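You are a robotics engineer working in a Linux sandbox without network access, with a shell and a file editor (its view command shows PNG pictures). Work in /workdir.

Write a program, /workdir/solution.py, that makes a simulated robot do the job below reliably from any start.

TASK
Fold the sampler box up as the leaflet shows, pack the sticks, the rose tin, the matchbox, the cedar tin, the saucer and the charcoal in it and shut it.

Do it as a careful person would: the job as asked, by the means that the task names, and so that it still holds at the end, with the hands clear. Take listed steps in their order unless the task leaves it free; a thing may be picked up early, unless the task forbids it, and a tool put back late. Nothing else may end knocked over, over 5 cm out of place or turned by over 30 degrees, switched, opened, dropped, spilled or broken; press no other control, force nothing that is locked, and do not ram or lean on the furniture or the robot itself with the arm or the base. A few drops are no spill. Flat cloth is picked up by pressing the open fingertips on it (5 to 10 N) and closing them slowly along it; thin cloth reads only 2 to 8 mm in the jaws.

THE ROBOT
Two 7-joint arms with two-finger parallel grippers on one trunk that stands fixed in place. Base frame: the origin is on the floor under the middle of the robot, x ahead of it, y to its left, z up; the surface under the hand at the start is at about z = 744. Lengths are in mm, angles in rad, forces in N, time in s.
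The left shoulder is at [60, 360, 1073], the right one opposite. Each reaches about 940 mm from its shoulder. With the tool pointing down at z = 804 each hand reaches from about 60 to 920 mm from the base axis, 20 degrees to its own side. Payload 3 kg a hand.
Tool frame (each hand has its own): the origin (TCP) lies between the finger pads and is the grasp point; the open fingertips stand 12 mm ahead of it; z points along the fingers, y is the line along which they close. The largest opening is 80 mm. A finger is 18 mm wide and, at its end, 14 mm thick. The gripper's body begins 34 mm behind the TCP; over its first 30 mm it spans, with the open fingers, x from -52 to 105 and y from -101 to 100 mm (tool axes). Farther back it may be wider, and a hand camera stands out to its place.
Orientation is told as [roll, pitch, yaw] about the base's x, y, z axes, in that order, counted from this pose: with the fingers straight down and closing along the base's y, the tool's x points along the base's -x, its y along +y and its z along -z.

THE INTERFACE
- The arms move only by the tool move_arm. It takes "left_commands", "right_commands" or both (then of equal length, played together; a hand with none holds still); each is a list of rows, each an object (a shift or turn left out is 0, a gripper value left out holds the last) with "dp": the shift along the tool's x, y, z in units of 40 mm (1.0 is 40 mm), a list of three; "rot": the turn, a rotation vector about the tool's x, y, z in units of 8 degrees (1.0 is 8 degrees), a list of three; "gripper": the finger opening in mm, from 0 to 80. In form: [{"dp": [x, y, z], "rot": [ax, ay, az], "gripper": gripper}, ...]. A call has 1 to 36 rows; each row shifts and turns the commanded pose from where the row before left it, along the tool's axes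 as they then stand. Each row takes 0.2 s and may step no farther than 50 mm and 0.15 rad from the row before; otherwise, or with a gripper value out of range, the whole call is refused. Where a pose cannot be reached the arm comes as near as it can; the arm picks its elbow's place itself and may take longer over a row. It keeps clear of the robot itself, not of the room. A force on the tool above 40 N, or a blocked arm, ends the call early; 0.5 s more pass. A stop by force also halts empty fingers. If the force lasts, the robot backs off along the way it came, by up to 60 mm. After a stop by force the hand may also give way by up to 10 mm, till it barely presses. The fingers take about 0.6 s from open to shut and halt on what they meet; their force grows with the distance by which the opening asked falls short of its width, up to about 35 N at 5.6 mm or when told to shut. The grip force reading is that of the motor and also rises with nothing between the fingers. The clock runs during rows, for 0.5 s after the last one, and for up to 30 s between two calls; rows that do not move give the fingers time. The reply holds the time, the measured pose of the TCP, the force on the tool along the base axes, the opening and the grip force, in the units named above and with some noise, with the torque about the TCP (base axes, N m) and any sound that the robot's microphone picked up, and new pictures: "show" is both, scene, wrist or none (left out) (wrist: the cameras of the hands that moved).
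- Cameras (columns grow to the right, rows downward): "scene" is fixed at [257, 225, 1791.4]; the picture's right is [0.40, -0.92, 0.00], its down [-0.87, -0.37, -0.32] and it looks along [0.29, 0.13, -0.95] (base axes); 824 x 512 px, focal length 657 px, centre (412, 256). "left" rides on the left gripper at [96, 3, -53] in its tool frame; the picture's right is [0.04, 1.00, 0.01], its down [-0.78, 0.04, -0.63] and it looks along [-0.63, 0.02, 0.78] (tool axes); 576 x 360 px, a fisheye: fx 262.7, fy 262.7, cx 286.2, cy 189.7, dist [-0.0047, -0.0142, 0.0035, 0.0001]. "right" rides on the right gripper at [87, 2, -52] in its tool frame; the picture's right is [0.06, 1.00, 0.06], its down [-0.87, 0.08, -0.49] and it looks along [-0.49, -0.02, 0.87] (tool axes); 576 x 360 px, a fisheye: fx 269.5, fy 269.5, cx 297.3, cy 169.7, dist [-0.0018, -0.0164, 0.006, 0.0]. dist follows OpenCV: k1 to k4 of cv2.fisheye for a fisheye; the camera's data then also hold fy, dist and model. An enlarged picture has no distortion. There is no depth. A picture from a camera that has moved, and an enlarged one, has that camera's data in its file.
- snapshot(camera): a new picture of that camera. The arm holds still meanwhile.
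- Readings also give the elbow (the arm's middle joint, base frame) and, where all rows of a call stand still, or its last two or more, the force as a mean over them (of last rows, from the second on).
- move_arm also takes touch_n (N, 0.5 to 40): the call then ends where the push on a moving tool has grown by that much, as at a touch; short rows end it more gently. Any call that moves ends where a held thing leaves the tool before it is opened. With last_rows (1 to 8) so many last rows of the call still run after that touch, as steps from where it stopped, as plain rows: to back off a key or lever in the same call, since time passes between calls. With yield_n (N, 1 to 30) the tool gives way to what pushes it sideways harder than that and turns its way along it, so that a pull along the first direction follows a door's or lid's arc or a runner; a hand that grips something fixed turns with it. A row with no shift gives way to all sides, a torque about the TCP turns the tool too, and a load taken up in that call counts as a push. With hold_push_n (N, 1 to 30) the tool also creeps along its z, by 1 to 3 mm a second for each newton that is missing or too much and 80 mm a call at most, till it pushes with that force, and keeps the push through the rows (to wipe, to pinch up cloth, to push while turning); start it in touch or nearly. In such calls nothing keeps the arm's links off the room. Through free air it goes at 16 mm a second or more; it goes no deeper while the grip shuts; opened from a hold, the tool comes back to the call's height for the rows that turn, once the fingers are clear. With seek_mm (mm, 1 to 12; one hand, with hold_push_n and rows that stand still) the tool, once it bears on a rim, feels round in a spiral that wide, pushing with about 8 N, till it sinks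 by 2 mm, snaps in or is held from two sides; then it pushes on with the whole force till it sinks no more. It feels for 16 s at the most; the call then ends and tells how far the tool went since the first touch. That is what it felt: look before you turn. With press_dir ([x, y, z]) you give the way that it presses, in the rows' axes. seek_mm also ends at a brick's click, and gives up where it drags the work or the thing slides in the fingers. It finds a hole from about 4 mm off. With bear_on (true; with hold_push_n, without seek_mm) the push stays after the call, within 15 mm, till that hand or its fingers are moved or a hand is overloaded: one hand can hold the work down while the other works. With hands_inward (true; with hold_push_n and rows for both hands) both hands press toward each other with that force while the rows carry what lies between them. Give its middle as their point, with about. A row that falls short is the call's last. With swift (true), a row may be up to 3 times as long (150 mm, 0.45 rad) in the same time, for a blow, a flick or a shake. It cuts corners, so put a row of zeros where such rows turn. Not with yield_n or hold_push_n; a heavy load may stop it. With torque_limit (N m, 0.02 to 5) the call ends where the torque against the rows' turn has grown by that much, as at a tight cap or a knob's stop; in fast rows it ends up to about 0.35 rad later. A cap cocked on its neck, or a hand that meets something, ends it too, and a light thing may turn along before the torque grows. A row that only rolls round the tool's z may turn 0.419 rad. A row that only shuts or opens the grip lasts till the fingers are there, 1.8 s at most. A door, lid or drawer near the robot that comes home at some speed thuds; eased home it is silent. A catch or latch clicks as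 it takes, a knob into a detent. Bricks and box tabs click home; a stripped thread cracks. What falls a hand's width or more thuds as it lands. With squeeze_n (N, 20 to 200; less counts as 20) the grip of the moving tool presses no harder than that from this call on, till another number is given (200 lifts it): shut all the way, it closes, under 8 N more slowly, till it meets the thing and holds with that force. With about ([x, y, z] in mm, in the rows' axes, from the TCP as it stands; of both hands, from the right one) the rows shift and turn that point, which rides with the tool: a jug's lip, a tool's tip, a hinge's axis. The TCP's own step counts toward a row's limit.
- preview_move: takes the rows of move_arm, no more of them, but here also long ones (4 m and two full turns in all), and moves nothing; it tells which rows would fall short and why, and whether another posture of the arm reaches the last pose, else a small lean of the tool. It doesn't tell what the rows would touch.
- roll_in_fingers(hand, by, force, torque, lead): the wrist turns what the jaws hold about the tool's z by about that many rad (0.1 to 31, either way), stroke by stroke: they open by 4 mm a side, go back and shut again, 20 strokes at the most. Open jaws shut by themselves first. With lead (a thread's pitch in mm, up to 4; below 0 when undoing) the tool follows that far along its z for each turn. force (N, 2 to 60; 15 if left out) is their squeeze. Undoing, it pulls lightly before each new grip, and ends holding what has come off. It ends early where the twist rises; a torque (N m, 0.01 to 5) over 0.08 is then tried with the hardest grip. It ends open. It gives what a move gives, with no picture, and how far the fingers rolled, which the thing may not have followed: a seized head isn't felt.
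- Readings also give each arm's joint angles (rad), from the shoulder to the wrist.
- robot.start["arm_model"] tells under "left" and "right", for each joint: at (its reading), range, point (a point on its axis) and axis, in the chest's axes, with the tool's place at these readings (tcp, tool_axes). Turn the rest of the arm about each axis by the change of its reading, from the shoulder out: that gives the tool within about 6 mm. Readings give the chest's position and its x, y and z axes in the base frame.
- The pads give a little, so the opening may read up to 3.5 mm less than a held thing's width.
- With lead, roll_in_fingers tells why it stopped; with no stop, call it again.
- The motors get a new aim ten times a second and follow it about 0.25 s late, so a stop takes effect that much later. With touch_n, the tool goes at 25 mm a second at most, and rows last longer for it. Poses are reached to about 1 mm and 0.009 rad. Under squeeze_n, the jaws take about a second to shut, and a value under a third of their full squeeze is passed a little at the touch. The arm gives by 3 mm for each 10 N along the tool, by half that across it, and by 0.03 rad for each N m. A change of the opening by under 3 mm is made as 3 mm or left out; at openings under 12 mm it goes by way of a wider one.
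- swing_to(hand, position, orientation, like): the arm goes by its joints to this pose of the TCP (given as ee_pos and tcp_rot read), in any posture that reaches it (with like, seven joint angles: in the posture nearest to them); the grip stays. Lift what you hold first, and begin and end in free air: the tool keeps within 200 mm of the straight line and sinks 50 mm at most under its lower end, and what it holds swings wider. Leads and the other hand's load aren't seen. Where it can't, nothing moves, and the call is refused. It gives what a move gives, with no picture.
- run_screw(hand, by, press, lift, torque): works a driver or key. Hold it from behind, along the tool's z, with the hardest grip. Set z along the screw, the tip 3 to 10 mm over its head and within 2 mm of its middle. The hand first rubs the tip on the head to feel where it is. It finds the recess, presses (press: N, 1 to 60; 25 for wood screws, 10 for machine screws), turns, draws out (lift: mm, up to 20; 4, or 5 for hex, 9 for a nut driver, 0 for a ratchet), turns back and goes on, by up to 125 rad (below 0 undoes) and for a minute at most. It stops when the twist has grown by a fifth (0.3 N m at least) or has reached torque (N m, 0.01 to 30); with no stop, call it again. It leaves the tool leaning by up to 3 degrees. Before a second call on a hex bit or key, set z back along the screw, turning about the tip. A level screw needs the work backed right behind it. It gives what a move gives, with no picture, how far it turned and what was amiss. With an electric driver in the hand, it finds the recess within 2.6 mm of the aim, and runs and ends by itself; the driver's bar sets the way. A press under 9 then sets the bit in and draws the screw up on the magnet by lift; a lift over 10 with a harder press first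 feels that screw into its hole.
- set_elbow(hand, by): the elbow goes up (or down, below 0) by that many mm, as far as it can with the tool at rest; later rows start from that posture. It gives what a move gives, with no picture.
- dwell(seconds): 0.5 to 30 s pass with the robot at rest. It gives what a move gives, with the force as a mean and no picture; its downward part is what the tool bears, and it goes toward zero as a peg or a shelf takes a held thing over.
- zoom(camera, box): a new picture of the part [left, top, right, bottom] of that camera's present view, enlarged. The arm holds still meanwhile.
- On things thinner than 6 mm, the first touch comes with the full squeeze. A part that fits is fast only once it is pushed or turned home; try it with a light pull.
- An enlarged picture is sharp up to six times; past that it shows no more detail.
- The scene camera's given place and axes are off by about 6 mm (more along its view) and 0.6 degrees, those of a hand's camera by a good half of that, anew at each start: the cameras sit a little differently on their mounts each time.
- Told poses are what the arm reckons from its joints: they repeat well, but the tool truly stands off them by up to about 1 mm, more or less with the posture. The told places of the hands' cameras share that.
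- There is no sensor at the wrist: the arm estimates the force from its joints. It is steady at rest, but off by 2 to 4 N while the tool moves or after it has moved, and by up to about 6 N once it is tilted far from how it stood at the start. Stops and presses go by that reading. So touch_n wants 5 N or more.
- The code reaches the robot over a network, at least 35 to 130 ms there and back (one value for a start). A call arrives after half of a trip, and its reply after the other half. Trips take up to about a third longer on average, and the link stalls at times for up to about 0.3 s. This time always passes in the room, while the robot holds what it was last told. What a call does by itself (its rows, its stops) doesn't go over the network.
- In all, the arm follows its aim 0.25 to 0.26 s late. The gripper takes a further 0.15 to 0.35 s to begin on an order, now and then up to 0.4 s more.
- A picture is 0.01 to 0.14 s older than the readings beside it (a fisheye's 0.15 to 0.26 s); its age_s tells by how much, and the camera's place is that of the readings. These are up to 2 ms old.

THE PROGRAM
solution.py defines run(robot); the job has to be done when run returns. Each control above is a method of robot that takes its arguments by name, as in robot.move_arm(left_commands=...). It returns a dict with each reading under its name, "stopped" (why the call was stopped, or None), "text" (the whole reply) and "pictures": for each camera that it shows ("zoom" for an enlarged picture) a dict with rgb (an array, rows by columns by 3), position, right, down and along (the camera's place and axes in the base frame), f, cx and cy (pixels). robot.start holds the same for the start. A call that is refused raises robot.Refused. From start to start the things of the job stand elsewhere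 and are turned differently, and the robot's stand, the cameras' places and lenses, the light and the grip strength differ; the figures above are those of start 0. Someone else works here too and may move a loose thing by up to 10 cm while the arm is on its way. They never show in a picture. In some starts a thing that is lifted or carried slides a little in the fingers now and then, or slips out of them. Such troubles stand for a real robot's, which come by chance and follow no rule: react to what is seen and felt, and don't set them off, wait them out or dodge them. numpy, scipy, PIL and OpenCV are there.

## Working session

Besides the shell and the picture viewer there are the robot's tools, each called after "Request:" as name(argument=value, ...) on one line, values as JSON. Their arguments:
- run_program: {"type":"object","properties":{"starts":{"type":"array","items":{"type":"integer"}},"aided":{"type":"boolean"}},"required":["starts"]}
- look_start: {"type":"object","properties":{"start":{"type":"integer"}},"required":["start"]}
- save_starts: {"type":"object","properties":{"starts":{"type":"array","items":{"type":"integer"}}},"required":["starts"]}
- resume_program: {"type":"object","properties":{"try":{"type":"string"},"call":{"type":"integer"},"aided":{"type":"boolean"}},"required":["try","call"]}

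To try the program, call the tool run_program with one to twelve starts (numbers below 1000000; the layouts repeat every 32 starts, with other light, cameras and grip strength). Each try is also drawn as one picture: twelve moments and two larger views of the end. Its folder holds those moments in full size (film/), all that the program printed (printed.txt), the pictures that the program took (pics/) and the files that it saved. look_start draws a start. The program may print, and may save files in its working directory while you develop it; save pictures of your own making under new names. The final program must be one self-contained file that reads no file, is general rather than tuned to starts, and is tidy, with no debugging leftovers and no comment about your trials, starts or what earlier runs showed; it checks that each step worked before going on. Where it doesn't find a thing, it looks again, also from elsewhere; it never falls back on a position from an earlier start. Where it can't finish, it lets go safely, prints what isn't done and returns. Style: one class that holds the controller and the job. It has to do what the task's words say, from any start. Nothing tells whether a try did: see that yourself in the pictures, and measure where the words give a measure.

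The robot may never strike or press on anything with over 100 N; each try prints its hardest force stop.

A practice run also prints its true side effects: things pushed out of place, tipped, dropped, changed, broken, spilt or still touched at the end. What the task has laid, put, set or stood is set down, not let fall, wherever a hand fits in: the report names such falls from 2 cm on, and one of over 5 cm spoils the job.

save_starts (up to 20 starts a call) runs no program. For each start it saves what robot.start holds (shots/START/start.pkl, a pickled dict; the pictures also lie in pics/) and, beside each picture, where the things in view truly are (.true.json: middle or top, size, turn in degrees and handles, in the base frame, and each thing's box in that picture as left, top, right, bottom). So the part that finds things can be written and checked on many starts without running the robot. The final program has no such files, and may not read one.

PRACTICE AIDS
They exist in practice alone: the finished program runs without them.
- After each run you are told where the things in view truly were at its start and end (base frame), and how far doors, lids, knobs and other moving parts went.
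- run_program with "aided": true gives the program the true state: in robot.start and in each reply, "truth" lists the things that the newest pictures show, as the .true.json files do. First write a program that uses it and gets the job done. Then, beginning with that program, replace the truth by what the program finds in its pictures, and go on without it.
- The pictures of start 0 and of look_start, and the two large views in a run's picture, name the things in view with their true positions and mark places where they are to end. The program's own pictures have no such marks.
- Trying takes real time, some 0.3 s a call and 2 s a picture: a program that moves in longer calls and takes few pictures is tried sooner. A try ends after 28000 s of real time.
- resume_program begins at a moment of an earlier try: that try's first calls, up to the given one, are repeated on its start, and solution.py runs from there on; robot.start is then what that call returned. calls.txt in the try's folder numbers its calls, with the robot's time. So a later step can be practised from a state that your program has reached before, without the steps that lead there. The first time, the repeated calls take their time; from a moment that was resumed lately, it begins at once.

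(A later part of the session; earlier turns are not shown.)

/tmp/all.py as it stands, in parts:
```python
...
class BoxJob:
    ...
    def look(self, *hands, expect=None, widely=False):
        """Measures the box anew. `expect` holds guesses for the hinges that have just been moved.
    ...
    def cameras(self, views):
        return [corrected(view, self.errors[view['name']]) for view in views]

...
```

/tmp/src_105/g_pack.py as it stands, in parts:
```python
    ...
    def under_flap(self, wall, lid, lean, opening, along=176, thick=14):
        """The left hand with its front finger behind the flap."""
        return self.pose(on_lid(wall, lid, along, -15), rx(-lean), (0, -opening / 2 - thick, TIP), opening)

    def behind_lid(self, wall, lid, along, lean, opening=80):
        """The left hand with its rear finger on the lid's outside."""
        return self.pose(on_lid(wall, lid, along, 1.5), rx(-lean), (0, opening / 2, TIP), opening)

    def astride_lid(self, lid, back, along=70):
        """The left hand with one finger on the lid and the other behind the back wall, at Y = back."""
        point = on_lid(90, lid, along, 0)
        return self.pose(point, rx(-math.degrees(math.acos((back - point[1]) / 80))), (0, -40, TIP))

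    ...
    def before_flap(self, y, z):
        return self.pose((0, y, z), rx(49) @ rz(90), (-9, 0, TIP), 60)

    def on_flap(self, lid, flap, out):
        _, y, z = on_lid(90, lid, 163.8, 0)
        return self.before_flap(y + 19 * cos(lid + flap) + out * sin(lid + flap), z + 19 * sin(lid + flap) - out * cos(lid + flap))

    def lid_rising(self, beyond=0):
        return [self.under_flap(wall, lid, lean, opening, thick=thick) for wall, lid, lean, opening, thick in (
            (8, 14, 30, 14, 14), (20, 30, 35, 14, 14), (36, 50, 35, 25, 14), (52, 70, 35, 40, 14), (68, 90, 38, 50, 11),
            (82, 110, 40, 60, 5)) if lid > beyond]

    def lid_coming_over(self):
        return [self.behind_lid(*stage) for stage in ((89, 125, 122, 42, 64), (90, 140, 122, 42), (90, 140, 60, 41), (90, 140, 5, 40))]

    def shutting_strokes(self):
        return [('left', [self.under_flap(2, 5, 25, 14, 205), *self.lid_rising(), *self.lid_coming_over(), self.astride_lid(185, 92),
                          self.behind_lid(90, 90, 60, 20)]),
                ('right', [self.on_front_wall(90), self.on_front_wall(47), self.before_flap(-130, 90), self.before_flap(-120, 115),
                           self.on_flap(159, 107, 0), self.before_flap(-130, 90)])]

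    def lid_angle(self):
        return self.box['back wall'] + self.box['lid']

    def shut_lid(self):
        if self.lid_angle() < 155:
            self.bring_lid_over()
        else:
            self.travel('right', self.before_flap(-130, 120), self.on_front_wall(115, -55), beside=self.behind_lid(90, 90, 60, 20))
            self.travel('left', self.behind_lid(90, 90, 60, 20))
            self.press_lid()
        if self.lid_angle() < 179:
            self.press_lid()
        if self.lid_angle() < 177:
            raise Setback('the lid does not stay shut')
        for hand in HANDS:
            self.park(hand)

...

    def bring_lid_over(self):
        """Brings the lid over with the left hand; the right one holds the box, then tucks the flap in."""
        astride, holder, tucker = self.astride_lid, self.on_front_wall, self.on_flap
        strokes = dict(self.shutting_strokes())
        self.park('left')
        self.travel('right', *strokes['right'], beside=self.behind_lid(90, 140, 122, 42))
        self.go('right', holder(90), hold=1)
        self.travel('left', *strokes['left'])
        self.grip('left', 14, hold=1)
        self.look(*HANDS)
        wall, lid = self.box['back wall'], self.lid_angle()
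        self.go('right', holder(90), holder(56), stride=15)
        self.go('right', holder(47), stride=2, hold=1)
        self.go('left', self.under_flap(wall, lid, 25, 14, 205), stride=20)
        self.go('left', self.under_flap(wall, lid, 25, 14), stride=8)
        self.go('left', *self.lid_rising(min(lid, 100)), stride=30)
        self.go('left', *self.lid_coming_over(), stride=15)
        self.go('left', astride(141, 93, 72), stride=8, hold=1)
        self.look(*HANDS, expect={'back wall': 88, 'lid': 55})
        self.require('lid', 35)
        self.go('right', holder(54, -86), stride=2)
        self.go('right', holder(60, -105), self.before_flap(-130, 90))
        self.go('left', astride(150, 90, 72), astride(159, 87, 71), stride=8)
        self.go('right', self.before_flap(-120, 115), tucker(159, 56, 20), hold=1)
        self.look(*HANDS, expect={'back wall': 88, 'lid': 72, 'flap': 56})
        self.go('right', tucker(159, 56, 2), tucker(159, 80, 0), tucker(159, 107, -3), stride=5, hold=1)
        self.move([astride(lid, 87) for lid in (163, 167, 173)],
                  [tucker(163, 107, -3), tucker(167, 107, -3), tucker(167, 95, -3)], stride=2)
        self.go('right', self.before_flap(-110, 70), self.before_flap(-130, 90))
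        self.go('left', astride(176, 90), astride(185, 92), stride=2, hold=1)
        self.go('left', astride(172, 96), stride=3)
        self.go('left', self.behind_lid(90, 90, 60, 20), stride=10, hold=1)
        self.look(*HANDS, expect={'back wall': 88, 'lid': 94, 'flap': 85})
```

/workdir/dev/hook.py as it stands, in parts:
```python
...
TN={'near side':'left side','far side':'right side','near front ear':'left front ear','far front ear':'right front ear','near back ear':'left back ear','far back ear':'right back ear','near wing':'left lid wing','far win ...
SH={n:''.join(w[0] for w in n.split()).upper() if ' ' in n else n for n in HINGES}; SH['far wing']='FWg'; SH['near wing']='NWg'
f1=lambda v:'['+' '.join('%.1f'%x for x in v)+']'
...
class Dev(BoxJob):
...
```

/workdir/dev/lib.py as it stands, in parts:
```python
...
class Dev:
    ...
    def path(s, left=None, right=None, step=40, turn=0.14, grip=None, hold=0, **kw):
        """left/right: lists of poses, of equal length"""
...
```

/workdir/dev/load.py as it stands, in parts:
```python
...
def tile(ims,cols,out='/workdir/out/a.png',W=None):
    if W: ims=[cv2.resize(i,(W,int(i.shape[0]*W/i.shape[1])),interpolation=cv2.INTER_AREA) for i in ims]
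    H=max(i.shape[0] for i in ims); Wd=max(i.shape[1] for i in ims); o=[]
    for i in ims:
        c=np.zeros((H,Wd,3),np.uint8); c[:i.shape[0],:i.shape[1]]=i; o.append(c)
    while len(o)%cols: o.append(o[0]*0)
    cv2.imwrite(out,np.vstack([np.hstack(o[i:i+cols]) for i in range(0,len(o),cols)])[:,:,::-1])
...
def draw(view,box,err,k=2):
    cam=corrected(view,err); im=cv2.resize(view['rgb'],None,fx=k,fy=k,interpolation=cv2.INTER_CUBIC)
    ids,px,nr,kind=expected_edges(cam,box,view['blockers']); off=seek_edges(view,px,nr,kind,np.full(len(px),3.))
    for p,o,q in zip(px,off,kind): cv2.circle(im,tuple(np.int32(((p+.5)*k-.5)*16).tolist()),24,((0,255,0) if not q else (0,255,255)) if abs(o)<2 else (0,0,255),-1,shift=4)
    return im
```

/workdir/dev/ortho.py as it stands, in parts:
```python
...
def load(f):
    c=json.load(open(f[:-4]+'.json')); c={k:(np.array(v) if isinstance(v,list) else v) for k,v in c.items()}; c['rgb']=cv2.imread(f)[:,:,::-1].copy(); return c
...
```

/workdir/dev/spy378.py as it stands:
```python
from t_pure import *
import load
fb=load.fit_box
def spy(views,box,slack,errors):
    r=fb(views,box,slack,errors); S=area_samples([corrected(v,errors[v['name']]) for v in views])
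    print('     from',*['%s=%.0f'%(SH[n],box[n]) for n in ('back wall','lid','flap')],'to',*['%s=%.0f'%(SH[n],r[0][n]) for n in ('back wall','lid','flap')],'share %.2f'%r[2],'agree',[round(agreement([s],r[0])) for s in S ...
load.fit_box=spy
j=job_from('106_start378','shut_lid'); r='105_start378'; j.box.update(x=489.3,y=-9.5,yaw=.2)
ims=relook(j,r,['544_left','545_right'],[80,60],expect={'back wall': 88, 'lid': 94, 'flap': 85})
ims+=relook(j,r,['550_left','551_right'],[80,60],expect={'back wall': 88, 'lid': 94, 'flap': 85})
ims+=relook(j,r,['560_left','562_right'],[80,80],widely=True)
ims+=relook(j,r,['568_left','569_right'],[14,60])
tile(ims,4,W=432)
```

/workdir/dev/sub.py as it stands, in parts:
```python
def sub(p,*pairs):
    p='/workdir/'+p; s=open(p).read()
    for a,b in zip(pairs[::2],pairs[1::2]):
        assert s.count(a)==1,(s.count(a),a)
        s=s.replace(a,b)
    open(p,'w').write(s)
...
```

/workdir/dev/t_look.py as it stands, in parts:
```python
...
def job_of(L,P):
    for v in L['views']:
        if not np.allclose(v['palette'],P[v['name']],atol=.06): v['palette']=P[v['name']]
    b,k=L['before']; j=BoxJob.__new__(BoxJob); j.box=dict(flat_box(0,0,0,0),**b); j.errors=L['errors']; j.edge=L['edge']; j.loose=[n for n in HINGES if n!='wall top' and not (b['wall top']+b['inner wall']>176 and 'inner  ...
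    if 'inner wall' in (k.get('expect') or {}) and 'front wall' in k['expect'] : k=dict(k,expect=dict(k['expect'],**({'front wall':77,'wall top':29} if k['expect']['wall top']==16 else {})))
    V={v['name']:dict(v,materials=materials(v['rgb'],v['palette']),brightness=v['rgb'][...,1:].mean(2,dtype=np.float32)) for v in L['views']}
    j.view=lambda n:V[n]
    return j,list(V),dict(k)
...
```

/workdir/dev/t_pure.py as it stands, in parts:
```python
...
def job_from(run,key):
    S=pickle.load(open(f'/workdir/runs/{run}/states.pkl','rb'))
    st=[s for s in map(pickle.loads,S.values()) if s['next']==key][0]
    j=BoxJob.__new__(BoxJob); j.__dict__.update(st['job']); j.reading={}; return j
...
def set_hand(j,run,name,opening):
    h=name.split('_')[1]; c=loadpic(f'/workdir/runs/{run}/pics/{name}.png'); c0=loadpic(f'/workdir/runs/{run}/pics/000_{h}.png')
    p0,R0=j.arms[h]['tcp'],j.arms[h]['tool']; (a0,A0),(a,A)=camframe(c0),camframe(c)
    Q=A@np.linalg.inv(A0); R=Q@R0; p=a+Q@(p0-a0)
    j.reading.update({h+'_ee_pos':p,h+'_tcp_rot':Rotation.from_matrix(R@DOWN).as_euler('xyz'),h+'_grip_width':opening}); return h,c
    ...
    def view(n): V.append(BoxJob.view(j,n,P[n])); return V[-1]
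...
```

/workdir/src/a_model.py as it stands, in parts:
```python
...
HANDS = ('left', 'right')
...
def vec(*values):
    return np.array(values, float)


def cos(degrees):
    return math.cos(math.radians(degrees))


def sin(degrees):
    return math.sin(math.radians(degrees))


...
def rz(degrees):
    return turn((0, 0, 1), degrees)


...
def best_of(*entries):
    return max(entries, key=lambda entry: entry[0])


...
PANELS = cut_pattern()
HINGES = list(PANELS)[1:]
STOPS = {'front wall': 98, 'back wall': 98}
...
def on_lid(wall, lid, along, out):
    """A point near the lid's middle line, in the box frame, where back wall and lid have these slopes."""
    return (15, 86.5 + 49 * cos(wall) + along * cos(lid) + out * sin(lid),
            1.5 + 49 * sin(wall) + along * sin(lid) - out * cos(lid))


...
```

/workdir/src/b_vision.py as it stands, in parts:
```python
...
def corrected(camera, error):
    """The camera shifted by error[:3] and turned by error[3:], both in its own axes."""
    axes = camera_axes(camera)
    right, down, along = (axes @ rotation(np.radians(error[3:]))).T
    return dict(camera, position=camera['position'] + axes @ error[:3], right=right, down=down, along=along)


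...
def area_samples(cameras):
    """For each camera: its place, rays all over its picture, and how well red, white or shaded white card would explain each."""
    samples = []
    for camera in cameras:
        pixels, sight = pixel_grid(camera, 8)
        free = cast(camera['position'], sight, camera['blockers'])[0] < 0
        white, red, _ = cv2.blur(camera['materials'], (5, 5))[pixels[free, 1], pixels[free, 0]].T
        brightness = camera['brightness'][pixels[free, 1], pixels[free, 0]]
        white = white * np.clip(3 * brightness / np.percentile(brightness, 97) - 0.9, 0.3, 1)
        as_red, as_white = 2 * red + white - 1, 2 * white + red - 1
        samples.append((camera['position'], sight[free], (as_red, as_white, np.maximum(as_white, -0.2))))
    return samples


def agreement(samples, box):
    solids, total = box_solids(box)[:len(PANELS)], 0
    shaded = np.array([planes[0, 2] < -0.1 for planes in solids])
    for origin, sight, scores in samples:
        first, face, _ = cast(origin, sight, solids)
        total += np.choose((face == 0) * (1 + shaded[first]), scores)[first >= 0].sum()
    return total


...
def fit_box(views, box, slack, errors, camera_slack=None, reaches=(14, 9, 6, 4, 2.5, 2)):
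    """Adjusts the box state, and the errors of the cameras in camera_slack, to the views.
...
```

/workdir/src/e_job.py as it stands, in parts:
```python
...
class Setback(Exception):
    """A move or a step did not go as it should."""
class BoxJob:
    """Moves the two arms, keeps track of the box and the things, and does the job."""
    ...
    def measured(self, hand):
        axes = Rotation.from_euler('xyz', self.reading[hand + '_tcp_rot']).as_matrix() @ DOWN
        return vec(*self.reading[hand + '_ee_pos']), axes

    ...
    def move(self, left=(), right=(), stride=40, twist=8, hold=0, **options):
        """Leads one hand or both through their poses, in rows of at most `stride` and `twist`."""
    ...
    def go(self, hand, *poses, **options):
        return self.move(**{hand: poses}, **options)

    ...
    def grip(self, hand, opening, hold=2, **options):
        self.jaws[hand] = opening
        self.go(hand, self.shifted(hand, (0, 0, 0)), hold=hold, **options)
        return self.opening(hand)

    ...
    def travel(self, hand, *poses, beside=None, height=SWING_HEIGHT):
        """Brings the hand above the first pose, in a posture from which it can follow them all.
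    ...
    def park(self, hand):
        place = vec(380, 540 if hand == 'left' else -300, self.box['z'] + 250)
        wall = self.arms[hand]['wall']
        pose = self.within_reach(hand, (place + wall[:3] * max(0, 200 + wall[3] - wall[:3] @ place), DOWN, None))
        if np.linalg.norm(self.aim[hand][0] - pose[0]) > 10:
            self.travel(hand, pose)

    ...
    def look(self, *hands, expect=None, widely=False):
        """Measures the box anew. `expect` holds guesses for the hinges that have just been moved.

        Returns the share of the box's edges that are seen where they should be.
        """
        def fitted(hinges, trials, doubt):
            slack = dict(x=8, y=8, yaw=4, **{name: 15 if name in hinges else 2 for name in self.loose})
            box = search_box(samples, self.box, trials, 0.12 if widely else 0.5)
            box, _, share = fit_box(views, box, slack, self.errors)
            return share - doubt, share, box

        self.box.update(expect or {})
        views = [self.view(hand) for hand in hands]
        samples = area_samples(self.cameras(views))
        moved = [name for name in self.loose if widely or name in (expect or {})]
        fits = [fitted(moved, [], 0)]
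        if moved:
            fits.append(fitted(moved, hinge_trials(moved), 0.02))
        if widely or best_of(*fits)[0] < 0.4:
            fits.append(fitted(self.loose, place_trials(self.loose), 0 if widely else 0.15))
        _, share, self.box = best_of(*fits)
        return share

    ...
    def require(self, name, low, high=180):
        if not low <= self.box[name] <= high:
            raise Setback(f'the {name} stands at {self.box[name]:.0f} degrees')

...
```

```bash
cd /workdir && dev/py <<'EOF'
from t_pure import *
j=job_from('106_start378','shut_lid'); r='105_start378'; j.box.update(x=488.8,y=0,yaw=0)
P=dict(set_hand(j,r,n,80) for n in ['560_left','562_right'])
j.box.update({'back wall':60,'lid':55,'flap':30})
V=[j.view(n,P[n]) for n in P]
R=[]
for bw in (50,65,80):
  for lid in (40,55):
    b,_,s=fit_box(V,dict(j.box,**{'back wall':bw,'lid':lid,'flap':28}),dict(x=8,y=8,yaw=4,**{n:15 for n in j.loose}),j.errors)
    S=area_samples(j.cameras(V)); R.append((s,b))
    print(bw,lid,'->',*['%s=%.0f'%(SH[n],b[n]) for n in ('back wall','lid','flap')],'%.2f'%s,[round(agreement([a],b)) for a in S])
b=best_of(*R)[1]
tile([draw(v,b,j.errors[v['name']],1) for v in V]+[np.uint8(np.clip(v['materials'][...,[1,2,0]],0,1)*255) for v in V],2,W=480)
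EOF
```

```text
50 40 -> BW=57 lid=44 flap=53 0.71 [236, -76]
50 55 -> BW=48 lid=57 flap=36 0.79 [236, -75]
65 40 -> BW=49 lid=57 flap=37 0.79 [236, -75]
65 55 -> BW=49 lid=58 flap=38 0.67 [235, -74]
80 40 -> BW=50 lid=56 flap=41 0.70 [237, -75]
80 55 -> BW=71 lid=61 flap=23 0.44 [217, -51]
```

View /workdir/out/a.png

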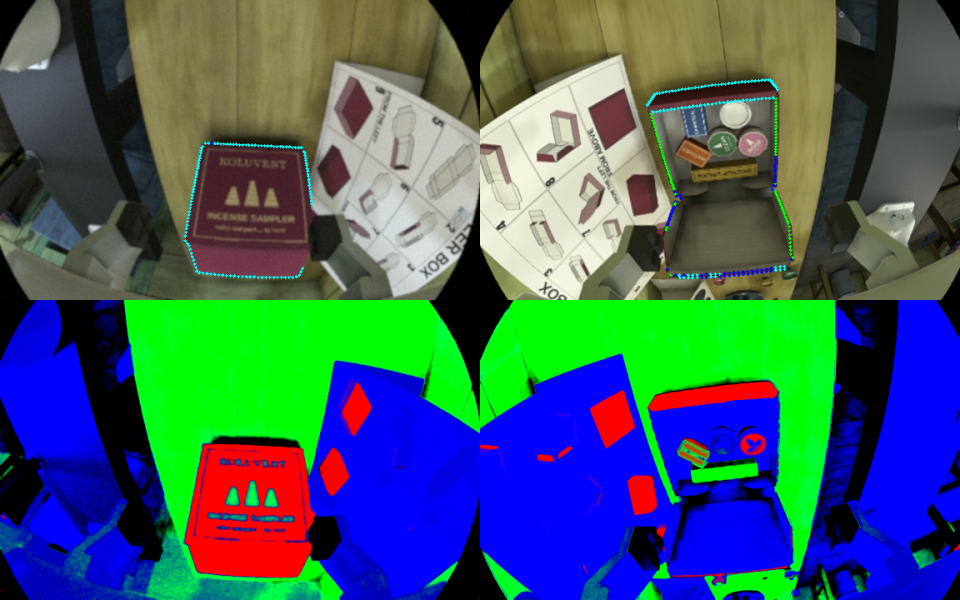

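```bash
cd /workdir && dev/py <<'EOF'
from sub import *
sub('src/b_vision.py',
'''        white = white * np.clip(3 * brightness / np.percentile(brightness, 97) - 0.9, 0.3, 1)
        as_red, as_white = 2 * red + white - 1, 2 * white + red - 1
        samples.append((camera['position'], sight[free], (as_red, as_white, np.maximum(as_white, -0.2))))
''','''        lit = white * np.clip(3 * brightness / np.percentile(brightness, 97) - 0.9, 0.3, 1)
        samples.append((camera['position'], sight[free], (2 * red + lit - 1, 2 * lit + red - 1, (lit + white) / 2 - wood - 0.1)))
''',
"        white, red, _ = cv2.blur(","        white, red, wood = cv2.blur(",
"    shaded = np.array([planes[0, 2] < -0.1 for planes in solids])\n",
"    shaded = np.array([name == 'floor' or planes[0, 2] < 0.2 for name, planes in zip(PANELS, solids)])\n")
EOF
cd dev && OMP_NUM_THREADS=1 python3 spy378.py | cut -c1-130
cat > t_fits.py <<'EOF'
# dumps all candidate fits of saved looks: args = out.pkl run globs ; env W=1 wrong expectations
from t_look import *
import load
fb=load.fit_box; C=[]
def spy(views,box,slack,errors):
    r=fb(views,box,slack,errors); S=area_samples([corrected(v,errors[v['name']]) for v in views])
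    C.append(dict(box=r[0],share=r[2],agree=agreement(S,r[0]),n=sum(len(s[1]) for s in S))); return r
load.fit_box=spy
def one(f):
    L=pickle.load(open(f,'rb'))
    if not L['before'] or len(L['views'])>2 or not L['truth']: return None
    log=open(os.path.dirname(f)+'/log.txt').read(); tag=[l for l in log.split('\n') if l.startswith('  L #%d '%int(f[-7:-4]))]
    tag=tag[0].split()[2] if tag else ''
    if ':' not in tag: return None
    j,hands,k=job_of(L,{v['name']:v['palette'] for v in L['views']}); ex=k.get('expect') or {}
    if os.environ.get('W'):
        if not ex: return None
        n=list(ex)[0]; r=np.random.default_rng(int(f[-7:-4])); k['expect']=ex=dict(ex,**{n:float(np.clip(ex[n]+r.choice([-50,-35,35,50]),0,STOPS.get(n,175)))})
    C.clear(); j.look(*hands,**k); T=L['truth']
    for c in C:
        b=c['box']; o=[]
        if 'sampler box' in T:
            t=T['sampler box']; e=vec(*t['centre'])[:2]-(b['x'],b['y'])
            if np.linalg.norm(e)>4 or abs(t['yaw']-b['yaw'])>2: o.append('err%s y%.1f'%(f1(e),t['yaw']-b['yaw']))
        for n in HINGES if k.get('widely') else ex:
            t=T.get('sampler box '+TN.get(n,n),{}).get('now')
            if t is not None and abs(t-b[n])>9: o.append('%s=%.0f(%.0f)'%(SH[n],b[n],t))
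        c['bad']=' '.join(o); c['chosen']=b is j.box
    return dict(f=f.split('/')[-2]+':'+f[-7:-4],tag=tag,k=k,C=list(C))
if __name__=='__main__':
    from multiprocessing import Pool
    R=[r for r in Pool(2).imap(one,[f for a in sys.argv[2:] for f in sorted(glob.glob('/workdir/runs/'+a+'/look*.pkl'))],8) if r]
    pickle.dump(R,open(sys.argv[1],'wb')); print(len(R),'looks',sum(bool(c['bad']) for r in R for c in r['C'] if c['chosen']),'bad')
EOF
ls ../runs/09[0-6]*/look*.pkl ../runs/09[89]*/look*.pkl ../runs/10*/look*.pkl | wc -l; time OMP_NUM_THREADS=1 timeout 570 python3 t_fits.py /tmp/fits_a.pkl '09[3-6]*' '106*'
```

```text
     from BW=88 lid=94 flap=85 to BW=83 lid=98 flap=85 share 0.52 agree [683, 351] [1964, 2192]
     from BW=76 lid=34 flap=85 to BW=83 lid=55 flap=85 share 0.50 agree [921, 367] [1964, 2192]
['544_left', '545_right'] 0.52 box [489.5 -6.9 0.3] BW=83 lid=98 flap=85 NBE=90 NWg=95 FBE=91 FWg=95 l[13.9 48.9 122.8] r[0.3 -138
     from BW=88 lid=94 flap=85 to BW=82 lid=98 flap=85 share 0.57 agree [708, 316] [1965, 2192]
     from BW=76 lid=34 flap=85 to BW=85 lid=30 flap=85 share 0.55 agree [972, 328] [1965, 2192]
['550_left', '551_right'] 0.57 box [488.7 0.3 -0.0] BW=82 lid=98 flap=85 NBE=90 NWg=95 FBE=91 FWg=95 l[14.7 41.9 122.6] r[0.9 -143
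     from BW=82 lid=98 flap=85 to BW=49 lid=83 flap=94 share 0.47 agree [159, -16] [2196, 2360]
     from BW=82 lid=14 flap=73 to BW=59 lid=42 flap=55 share 0.62 agree [234, 64] [2196, 2360]
     from BW=94 lid=26 flap=-11 to BW=93 lid=28 flap=-11 share 0.08 agree [90, 127] [2196, 2360]
['560_left', '562_right'] 0.62 box [489.7 -1.2 -0.1] BW=59 lid=42 flap=55 NBE=90 NWg=89 FBE=91 FWg=66 l[-20.7 233.5 269.3] r[-19.8
     from BW=59 lid=42 flap=55 to BW=61 lid=43 flap=54 share 0.66 agree [130, 507] [2042, 1915]
['568_left', '569_right'] 0.66 box [488.7 0.2 -0.5] BW=61 lid=43 flap=54 NBE=90 NWg=92 FBE=91 FWg=66 l[13.4 356.2 149.0] r[-24.4 -
1417
701 looks 15 bad
real	4m1.536s
user	7m49.633s
sys	0m4.316s
```

```bash
cd /workdir/dev && (W=1 OMP_NUM_THREADS=1 timeout 500 python3 t_fits.py /tmp/fits_w.pkl '09[3-6]*' '106*') && cat > t_sel.py <<'EOF'
import pickle,sys,numpy as np
def pick(r,lam):
    C=r['C']; w=r['k'].get('widely'); moved=w or r['k'].get('expect')
    D=[0]+([0.02] if moved else [])+[0 if w else .15]
    return max(zip(C,D),key=lambda a:a[0]['share']-a[1]+lam*a[0]['agree']/a[0]['n'])[0]
for f in sys.argv[1:]:
    R=pickle.load(open(f,'rb')); print(f,len(R),'oracle',sum(all(c['bad'] for c in r['C']) for r in R),[(lam,sum(bool(pick(r,lam)['bad']) for r in R)) for lam in (0,1,2,3,5,8,12,20)])
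R=pickle.load(open(sys.argv[1],'rb'))
for r in R:
    if pick(r,4)['bad'] or pick(r,0)['bad']: print(r['f'],r['tag'],' | '.join('%s%.2f %.3f %s'%('*'*(c is pick(r,4)),c['share'],c['agree']/c['n'],c['bad'][:40]) for c in r['C']))
EOF
python3 t_sel.py /tmp/fits_a.pkl /tmp/fits_w.pkl
```

```text
406 looks 30 bad
/tmp/fits_a.pkl 701 oracle 14 [(0, 15), (1, 15), (2, 15), (3, 15), (5, 14), (8, 14), (12, 14), (20, 14)]
/tmp/fits_w.pkl 406 oracle 28 [(0, 30), (1, 30), (2, 30), (3, 29), (5, 29), (8, 29), (12, 29), (20, 29)]
093_start225:144 roll_front_wal:30 *0.95 0.381 WT=29(6) IW=-15(5) | 0.95 0.381 WT=29(6) IW=-16(5)
093_start227:553 review:7 0.69 0.068 lid=85(95) | *0.71 0.070  | 0.70 0.067 lid=84(95)
093_start227:576 review:7 0.30 0.014 err[-11.6 -71.8] y0.2 | 0.36 0.015 err[-13.1 -81.3] y0.1 BW=97(88) lid=78(9 | *0.67 0.066 lid=85(95) flap=66(83) NWg=75(93)
093_start227:581 review:7 0.80 0.071 flap=72(83) NWg=67(93) | 0.81 0.073 flap=72(83) NWg=72(93) | *0.81 0.073 flap=72(83) NWg=72(93)
093_start227:604 review:7 0.26 0.015 err[-12.6 -69.8] y0.0 flap=70(84) | 0.28 0.024 err[-12.4 -69.6] y0.1 BW=97(88) lid=78(9 | *0.84 0.072 flap=70(84) FWg=66(91)
093_start227:609 review:7 *0.80 0.072 flap=74(84) FWg=65(91) | 0.80 0.072 flap=74(84) FWg=65(91) | 0.79 0.073 flap=74(84) FWg=69(91)
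093_start230:130 roll_front_wal:30 *0.89 0.355 WT=29(6) IW=-17(5) | 0.91 0.355 WT=29(6) IW=-18(5)
093_start232:163 roll_front_wal:30 *0.95 0.354 WT=29(7) IW=-14(5) | 0.95 0.354 WT=29(7) IW=-14(5)
093_start240:144 roll_front_wal:30 *0.85 0.322 WT=29(6) IW=-15(6) | 0.86 0.322 WT=29(6) IW=-15(6)
093_start245:129 roll_front_wal:30 *0.96 0.346 WT=29(6) IW=-14(5) | 0.96 0.346 WT=29(6) IW=-14(5)
093_start253:208 lock_front_wal:33 *0.80 0.433 WT=90(81) | 0.80 0.433 WT=90(81)
094_start227:522 press_lid:5 *0.40 0.098 lid=85(95) | 0.40 0.098 lid=85(95)
094_start227:542 press_lid:5 *0.39 0.080 BW=72(88) lid=85(95) | 0.39 0.080 BW=72(88) lid=85(95) | 0.38 0.084 BW=76(88)
094_start227:547 press_lid:5 *0.57 0.096 BW=77(88) | 0.57 0.096 BW=77(88)
094_start227:571 press_lid:5 *0.38 0.081 BW=72(88) lid=85(95) | 0.38 0.081 BW=72(88) lid=85(95) | 0.39 0.085 BW=77(88)
```

```bash
cd /workdir && grep -h "bring_lid_over:2[34] \|shut_lid:2[0-9] " runs/09[037]*/log.txt runs/106*/log.txt | grep '^  L' | grep -o 'lid=[0-9()?]*' | sort | uniq -c | tr '\n' ' '; dev/py <<'EOF'
from sub import *
sub('src/e_job.py',
"""            box, _, share = fit_box(views, box, slack, self.errors)
            return share - doubt, share, box
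""","""            box, _, share = fit_box(views, box, slack, self.errors)
            return share - doubt + agreement(samples, box) / 500 / len(views), share, box
""",
"if widely or best_of(*fits)[0] < 0.4:","if widely or best_of(*fits)[1] < 0.4:")
sub('src/g_pack.py',
"""    def on_flap(self, lid, flap, out):
        _, y, z = on_lid(90, lid, 163.8, 0)
        return self.before_flap(y + 19 * cos(lid + flap) + out * sin(lid + flap), z + 19 * sin(lid + flap) - out * cos(lid + flap))
""",'''    def on_flap(self, flap, out, lid=161):
        """The right hand on the flap, so far from its hinge that it folds and doesn't drag the lid down."""
        _, y, z = on_lid(90, lid, 163.8, 0)
        return self.before_flap(y + 27 * cos(lid + flap) + out * sin(lid + flap), z + 27 * sin(lid + flap) - out * cos(lid + flap))
''',
"""self.before_flap(-130, 90), self.before_flap(-120, 115),
                           self.on_flap(159, 107, 0),""","""self.before_flap(-130, 90), self.before_flap(-125, 120),
                           self.on_flap(104, 0),""",
"""            self.bring_lid_over()
        else:
""","""            self.bring_lid_over()
            self.tuck_flap_in()
        else:
""",
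"        if self.lid_angle() < 179:\n","        if 160 < self.lid_angle() < 179:\n")
s=open('/workdir/src/g_pack.py').read()
s=s[:s.index("    def bring_lid_over(self):")]+'''    def bring_lid_over(self):
        """Brings the lid over with the left hand, while the right one holds the box."""
        holder, over = self.on_front_wall, self.astride_lid(141, 93, 72)
        strokes = dict(self.shutting_strokes())
        self.park('left')
        self.travel('right', *strokes['right'], beside=self.behind_lid(90, 140, 122, 42))
        self.go('right', holder(90), hold=1)
        self.travel('left', *strokes['left'])
        self.grip('left', 14, hold=1)
        self.look(*HANDS)
        wall, lid = self.box['back wall'], self.lid_angle()
        over = self.astride_lid(141, 93, 72)
        self.go('right', holder(90), holder(56), stride=15)
        self.go('right', holder(47), stride=2, hold=1)
        if self.box['lid'] > 25 and lid > 70:       # once creased, it would double up if it were pushed high up
            behind = over[0] + rz(self.box['yaw']) @ vec(0, 130 + 160 * max(cos(lid), 0), 0), over[1], 80
            self.go('left', behind, stride=20, hold=1)
        else:
            self.go('left', self.under_flap(wall, lid, 25, 14, 205), stride=20)
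            self.go('left', self.under_flap(wall, lid, 25, 14), stride=8)
            self.go('left', *self.lid_rising(min(lid, 100)), stride=30)
            self.go('left', *self.lid_coming_over(), stride=15)
        self.go('left', over, stride=8, hold=1)
        self.look(*HANDS, expect={'back wall': 88, 'lid': 55})
        self.require('lid', 35)
        self.go('right', holder(54, -86), stride=2)
        self.go('right', holder(60, -105), self.before_flap(-130, 90))

    def tuck_flap_in(self):
        """The right hand folds the flap in behind the front wall, while the left one lowers the lid."""
        astride, guide = self.astride_lid, self.before_flap
        self.go('left', astride(150, 90, 72), astride(159, 87, 71), stride=8)
        self.go('right', guide(-125, 120), self.on_flap(40, 20), hold=1)
        self.look(*HANDS, expect={'back wall': 88, 'lid': 72, 'flap': 56})
        self.go('right', *[self.on_flap(flap, out) for flap, out in ((40, 3), (60, 1), (80, 0), (104, -3))], stride=5, hold=1)
        self.move([astride(lid, 87) for lid in (162, 167, 173)], [guide(y, 69) for y in (-69.5, -71.5, -73)], stride=2)
        self.go('right', guide(-110, 70), guide(-130, 90))
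        self.go('left', astride(176, 90), astride(185, 92), stride=2, hold=1)
        self.go('left', astride(172, 96), stride=3)
        self.go('left', self.behind_lid(90, 90, 60, 20), stride=10, hold=1)
        self.look(*HANDS, expect={'back wall': 88, 'lid': 94, 'flap': 85})

'''
s=s.replace("        holder, over = self.on_front_wall, self.astride_lid(141, 93, 72)\n        strokes = dict(self.shutting_strokes())\n","        holder, strokes = self.on_front_wall, dict(self.shutting_strokes())\n")
open('/workdir/src/g_pack.py','w').write(s)
EOF
cat > dev/x.py <<'EOF'

def shut_lid(self):
    if not self.__dict__.get('once'):
        self.once=1; self.box.update({'x':488.7,'y':0.3,'yaw':0,'back wall':82,'lid':98,'flap':85})
        self.aim={h:self.measured(h) for h in HANDS}; self.jaws={'left':80,'right':60}
        self.look(*HANDS, expect={'back wall': 88, 'lid': 94, 'flap': 85})
        raise Setback('test')
    BoxJob.shut_lid(self)
Dev.shut_lid=shut_lid
EOF
MF=3 X=dev/x.py dev/build 106_start378 484
```

```text
      1 lid=68?       9 lid=69       4 lid=69?      12 lid=70       1 lid=70(68)       2 lid=70?       1 lid=71(68)       2 lid=71(69)       2 lid=71?       1 lid=72?       1 lid=73(70) 
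```

```bash
cd /workdir; grep -n "def tuck_flap_in\|agreement(samples, box) /\|self.once" solution.py
```

```text
1181:            return share - doubt + agreement(samples, box) / 500 / len(views), share, box
2085:    def tuck_flap_in(self):
2303:        self.once=1; self.box.update({'x':488.7,'y':0.3,'yaw':0,'back wall':82,'lid':98,'flap':85})
```

Request:
resume_program(try="105_start378", call=501, aided=true)

```text
start 378: the program ran to its end; ended at 857 s after 48 calls; force stops 0; side effects: none; picture: runs/110_start378/film.png
truly, at the start (base frame, mm): sampler box middle [436.0, 41.0, 749.0], turned 2.0 degrees; sticks middle [383.0, -363.0, 757.0], turned -40.0 degrees; sampler box inside top [436.0, 42.0, 750.0], turned 2.0 degrees; rose tin middle [510.0, -340.0, 758.0], turned -89.0 degrees; matchbox middle [466.0, -223.0, 755.0], turned 39.0 degrees; cedar tin middle [555.0, -204.0, 758.0], turned 1.0 degrees; saucer middle [597.0, -315.0, 755.0], turned 170.0 degrees; charcoal middle [369.0, -209.0, 757.0], turned -75.0 degrees; box leaflet middle [707.0, 49.0, 880.0], turned -89.0 degrees; sampler box right side middle [547.0, 44.0, 749.0], turned to 0.0 degrees (shut 90.0, open 0.0); sampler box right front ear middle [550.0, -68.0, 749.0], turned to -0.0 degrees (shut 90.0, open 0.0); sampler box right back ear middle [543.0, 155.0, 749.0], turned to 0.0 degrees (shut 90.0, open 0.0); sampler box front wall middle [439.0, -71.0, 749.0], turned to -0.0 degrees (shut 90.0, open 0.0); sampler box wall top middle [440.0, -99.0, 749.0], turned to -0.0 degrees (shut 90.0, open 0.0); sampler box inner wall middle [441.0, -126.0, 749.0], turned to 0.0 degrees (shut 90.0, open 0.0); sampler box back wall middle [432.0, 152.0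, 749.0], turned to -0.0 degrees (shut 90.0, open 0.0)
truly, at the end (base frame, mm): sampler box inside top [488.0, -7.0, 750.0], turned 2.0 degrees; sampler box wall top middle [491.0, -92.0, 798.0], turned to 88.6 degrees (shut 90.0, open 0.0); sampler box left front ear middle [433.0, -94.0, 773.0], turned to 89.6 degrees (shut 90.0, open 0.0); sampler box front wall middle [491.0, -96.0, 773.0], turned to 89.4 degrees (shut 90.0, open 0.0); sampler box inner wall middle [491.0, -89.0, 774.0], turned to 90.6 degrees (shut 90.0, open 0.0); sampler box lid middle [488.0, -2.0, 794.0], turned to 94.8 degrees (shut 90.0, open 0.0); sampler box left side middle [402.0, -12.0, 773.0], turned to 89.6 degrees (shut 90.0, open 0.0); sampler box left lid wing middle [407.0, -7.0, 775.0], turned to 91.4 degrees (shut 90.0, open 0.0); burner leaflet middle [693.0, 729.0, 880.0], turned -89.0 degrees; sampler box right side middle [575.0, -6.0, 773.0], turned to 89.6 degrees (shut 90.0, open 0.0); sampler box left back ear middle [427.0, 73.0, 773.0], turned to 89.5 degrees (shut 90.0, open 0.0); sampler box back wall middle [486.0, 79.0, 773.0], turned to 87.6 degrees (shut 90.0, open 0.0)
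truly, parts that move: sampler box right side turns from 90 (shut) to 0 (open) degrees: 0 at the start, 0 to 89.6 on the way, 89.6 at the end; sampler box right front ear turns from 90 (shut) to 0 (open) degrees: -0 at the start, -0 to -0 on the way, -0 at the end; sampler box right back ear turns from 90 (shut) to 0 (open) degrees: 0 at the start, 0 to 90.3 on the way, 89.5 at the end; sampler box front wall turns from 90 (shut) to 0 (open) degrees: -0 at the start, -0 to 90.2 on the way, 89.4 at the end; sampler box wall top turns from 90 (shut) to 0 (open) degrees: -0 at the start, -0 to 88.6 on the way, 88.6 at the end; sampler box inner wall turns from 90 (shut) to 0 (open) degrees: 0 at the start, 0 to 91.9 on the way, 90.6 at the end; sampler box back wall turns from 90 (shut) to 0 (open) degrees: -0 at the start, -0 to 90.5 on the way, 87.6 at the end; sampler box lid flap turns from 90 (shut) to 0 (open) degrees: 53.4 at the start, 4 to 91.3 on the way, 84.9 at the end
shut the lid test
```

```bash
cd /workdir && cut -c1-220 runs/110_start378/log.txt | sed -E 's/ (FW|WT|IW|NS|FS|NFE|FFE|NBE|FBE)=[0-9?()]+//g' | grep -v travel
```

```text
== shut_lid MARK 484 0s
  L #486 shut_lid:4 0.52 mv[2 2 -0] err[-1.5 -4.5 1.6] y0.1 BW=85(80) lid=22(60) flap=85(41) NWg=95(92) FWg=95(91)
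!! SETBACK test []
  L #489 setback  err[-1.5 -4.5 1.6] y0.1
    m #491 let_go:10 l[12 55 165] F[-1 1 -0] w80.0 c163
    m #492 let_go:10 r[-1 -179 113] F[2 2 2] w60.0 c203
    m #493 review:5 l[12 55 259] F[-1 0 -1] w80.0 c191
    m #495 review:5 r[-0 -180 262] F[0 1 2] w60.0 c395
    m #497 review:6 l[-20 230 269] F[-1 1 -1] w80.0 r[-20 -110 270] F[1 -0 3] w80.0 c240
  L #499 review:7 0.68 mv[-1 -3 -0] err[-0.9 -1.1 1.6] y0.1 BW=58(52) lid=44(53) flap=52(41) NWg=90(92) FWg=73(91)
    m #502 bring_lid_over:5 r[-25 -78 96] F[3 1 2] w60.0 c559
    m #504 bring_lid_over:7 l[15 358 149] F[-0 1 -0] w13.8 c404
  L #506 bring_lid_over:8 0.70 mv[-2 1 -0] err[0.8 -2.4 1.6] y0.5
    m #507 bring_lid_over:11 r[-25 -78 63] F[1 1 3] w60.0 c404
    m #508 bring_lid_over:12 r[-25 -77 59] F[1 2 18] w60.0 c403
    m #509 bring_lid_over:15 l[15 192 71] F[-0 2 0] w80.0 r[-25 -77 59] F[1 2 20] w60.0 c279
    m #510 bring_lid_over:21 l[15 61 71] F[-0 1 -1] w80.0 r[-25 -77 59] F[2 3 18] w60.0 c160
  L #512 bring_lid_over:22 0.57 mv[-0 -2 2] err[-0.2 -0.1 1.6] y-1.0 BW=85(82) lid=60(62)
    m #513 bring_lid_over:24 r[-25 -80 61] F[2 1 1] w60.0 c166
    m #514 bring_lid_over:25 r[-0 -136 83] F[0 2 3] w60.0 c223
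    m #515 tuck_flap_in:3 l[15 54 54] F[-0 1 1] w80.0 c191
    m #516 tuck_flap_in:4 r[-0 -107 106] F[1 -0 2] w60.0 c163
  L #518 tuck_flap_in:5 0.53 mv[-0 -4 1] err[0.1 -1.1 1.6] y-1.0 BW=85 lid=76 flap=39(41)
    m #519 tuck_flap_in:6 r[1 -78 71] F[0 -8 6] w60.0 c137
    m #520 tuck_flap_in:7 l[16 53 43] F[2 5 4] w80.0 r[1 -81 63] F[3 -3 4] w60.0 c117
    m #522 tuck_flap_in:8 r[-0 -136 84] F[2 2 2] w60.0 c172
    m #523 tuck_flap_in:9 l[15 53 36] F[-2 -0 11] w80.0 c153
    m #524 tuck_flap_in:10 l[16 56 54] F[-1 2 -2] w80.0 c150
    m #525 tuck_flap_in:11 l[15 50 124] F[-0 -0 -1] w80.0 c162
  L #527 tuck_flap_in:12 0.51 mv[1 -3 -0] err[-0.8 -0.2 1.6] y0.5 BW=88 lid=94 flap=85
    m #528 park:5 l[14 54 149] F[-1 1 0] w80.0 c155
    m #530 park:5 r[1 -133 152] F[3 1 1] w60.0 c585
== END MARK 532 83s
```

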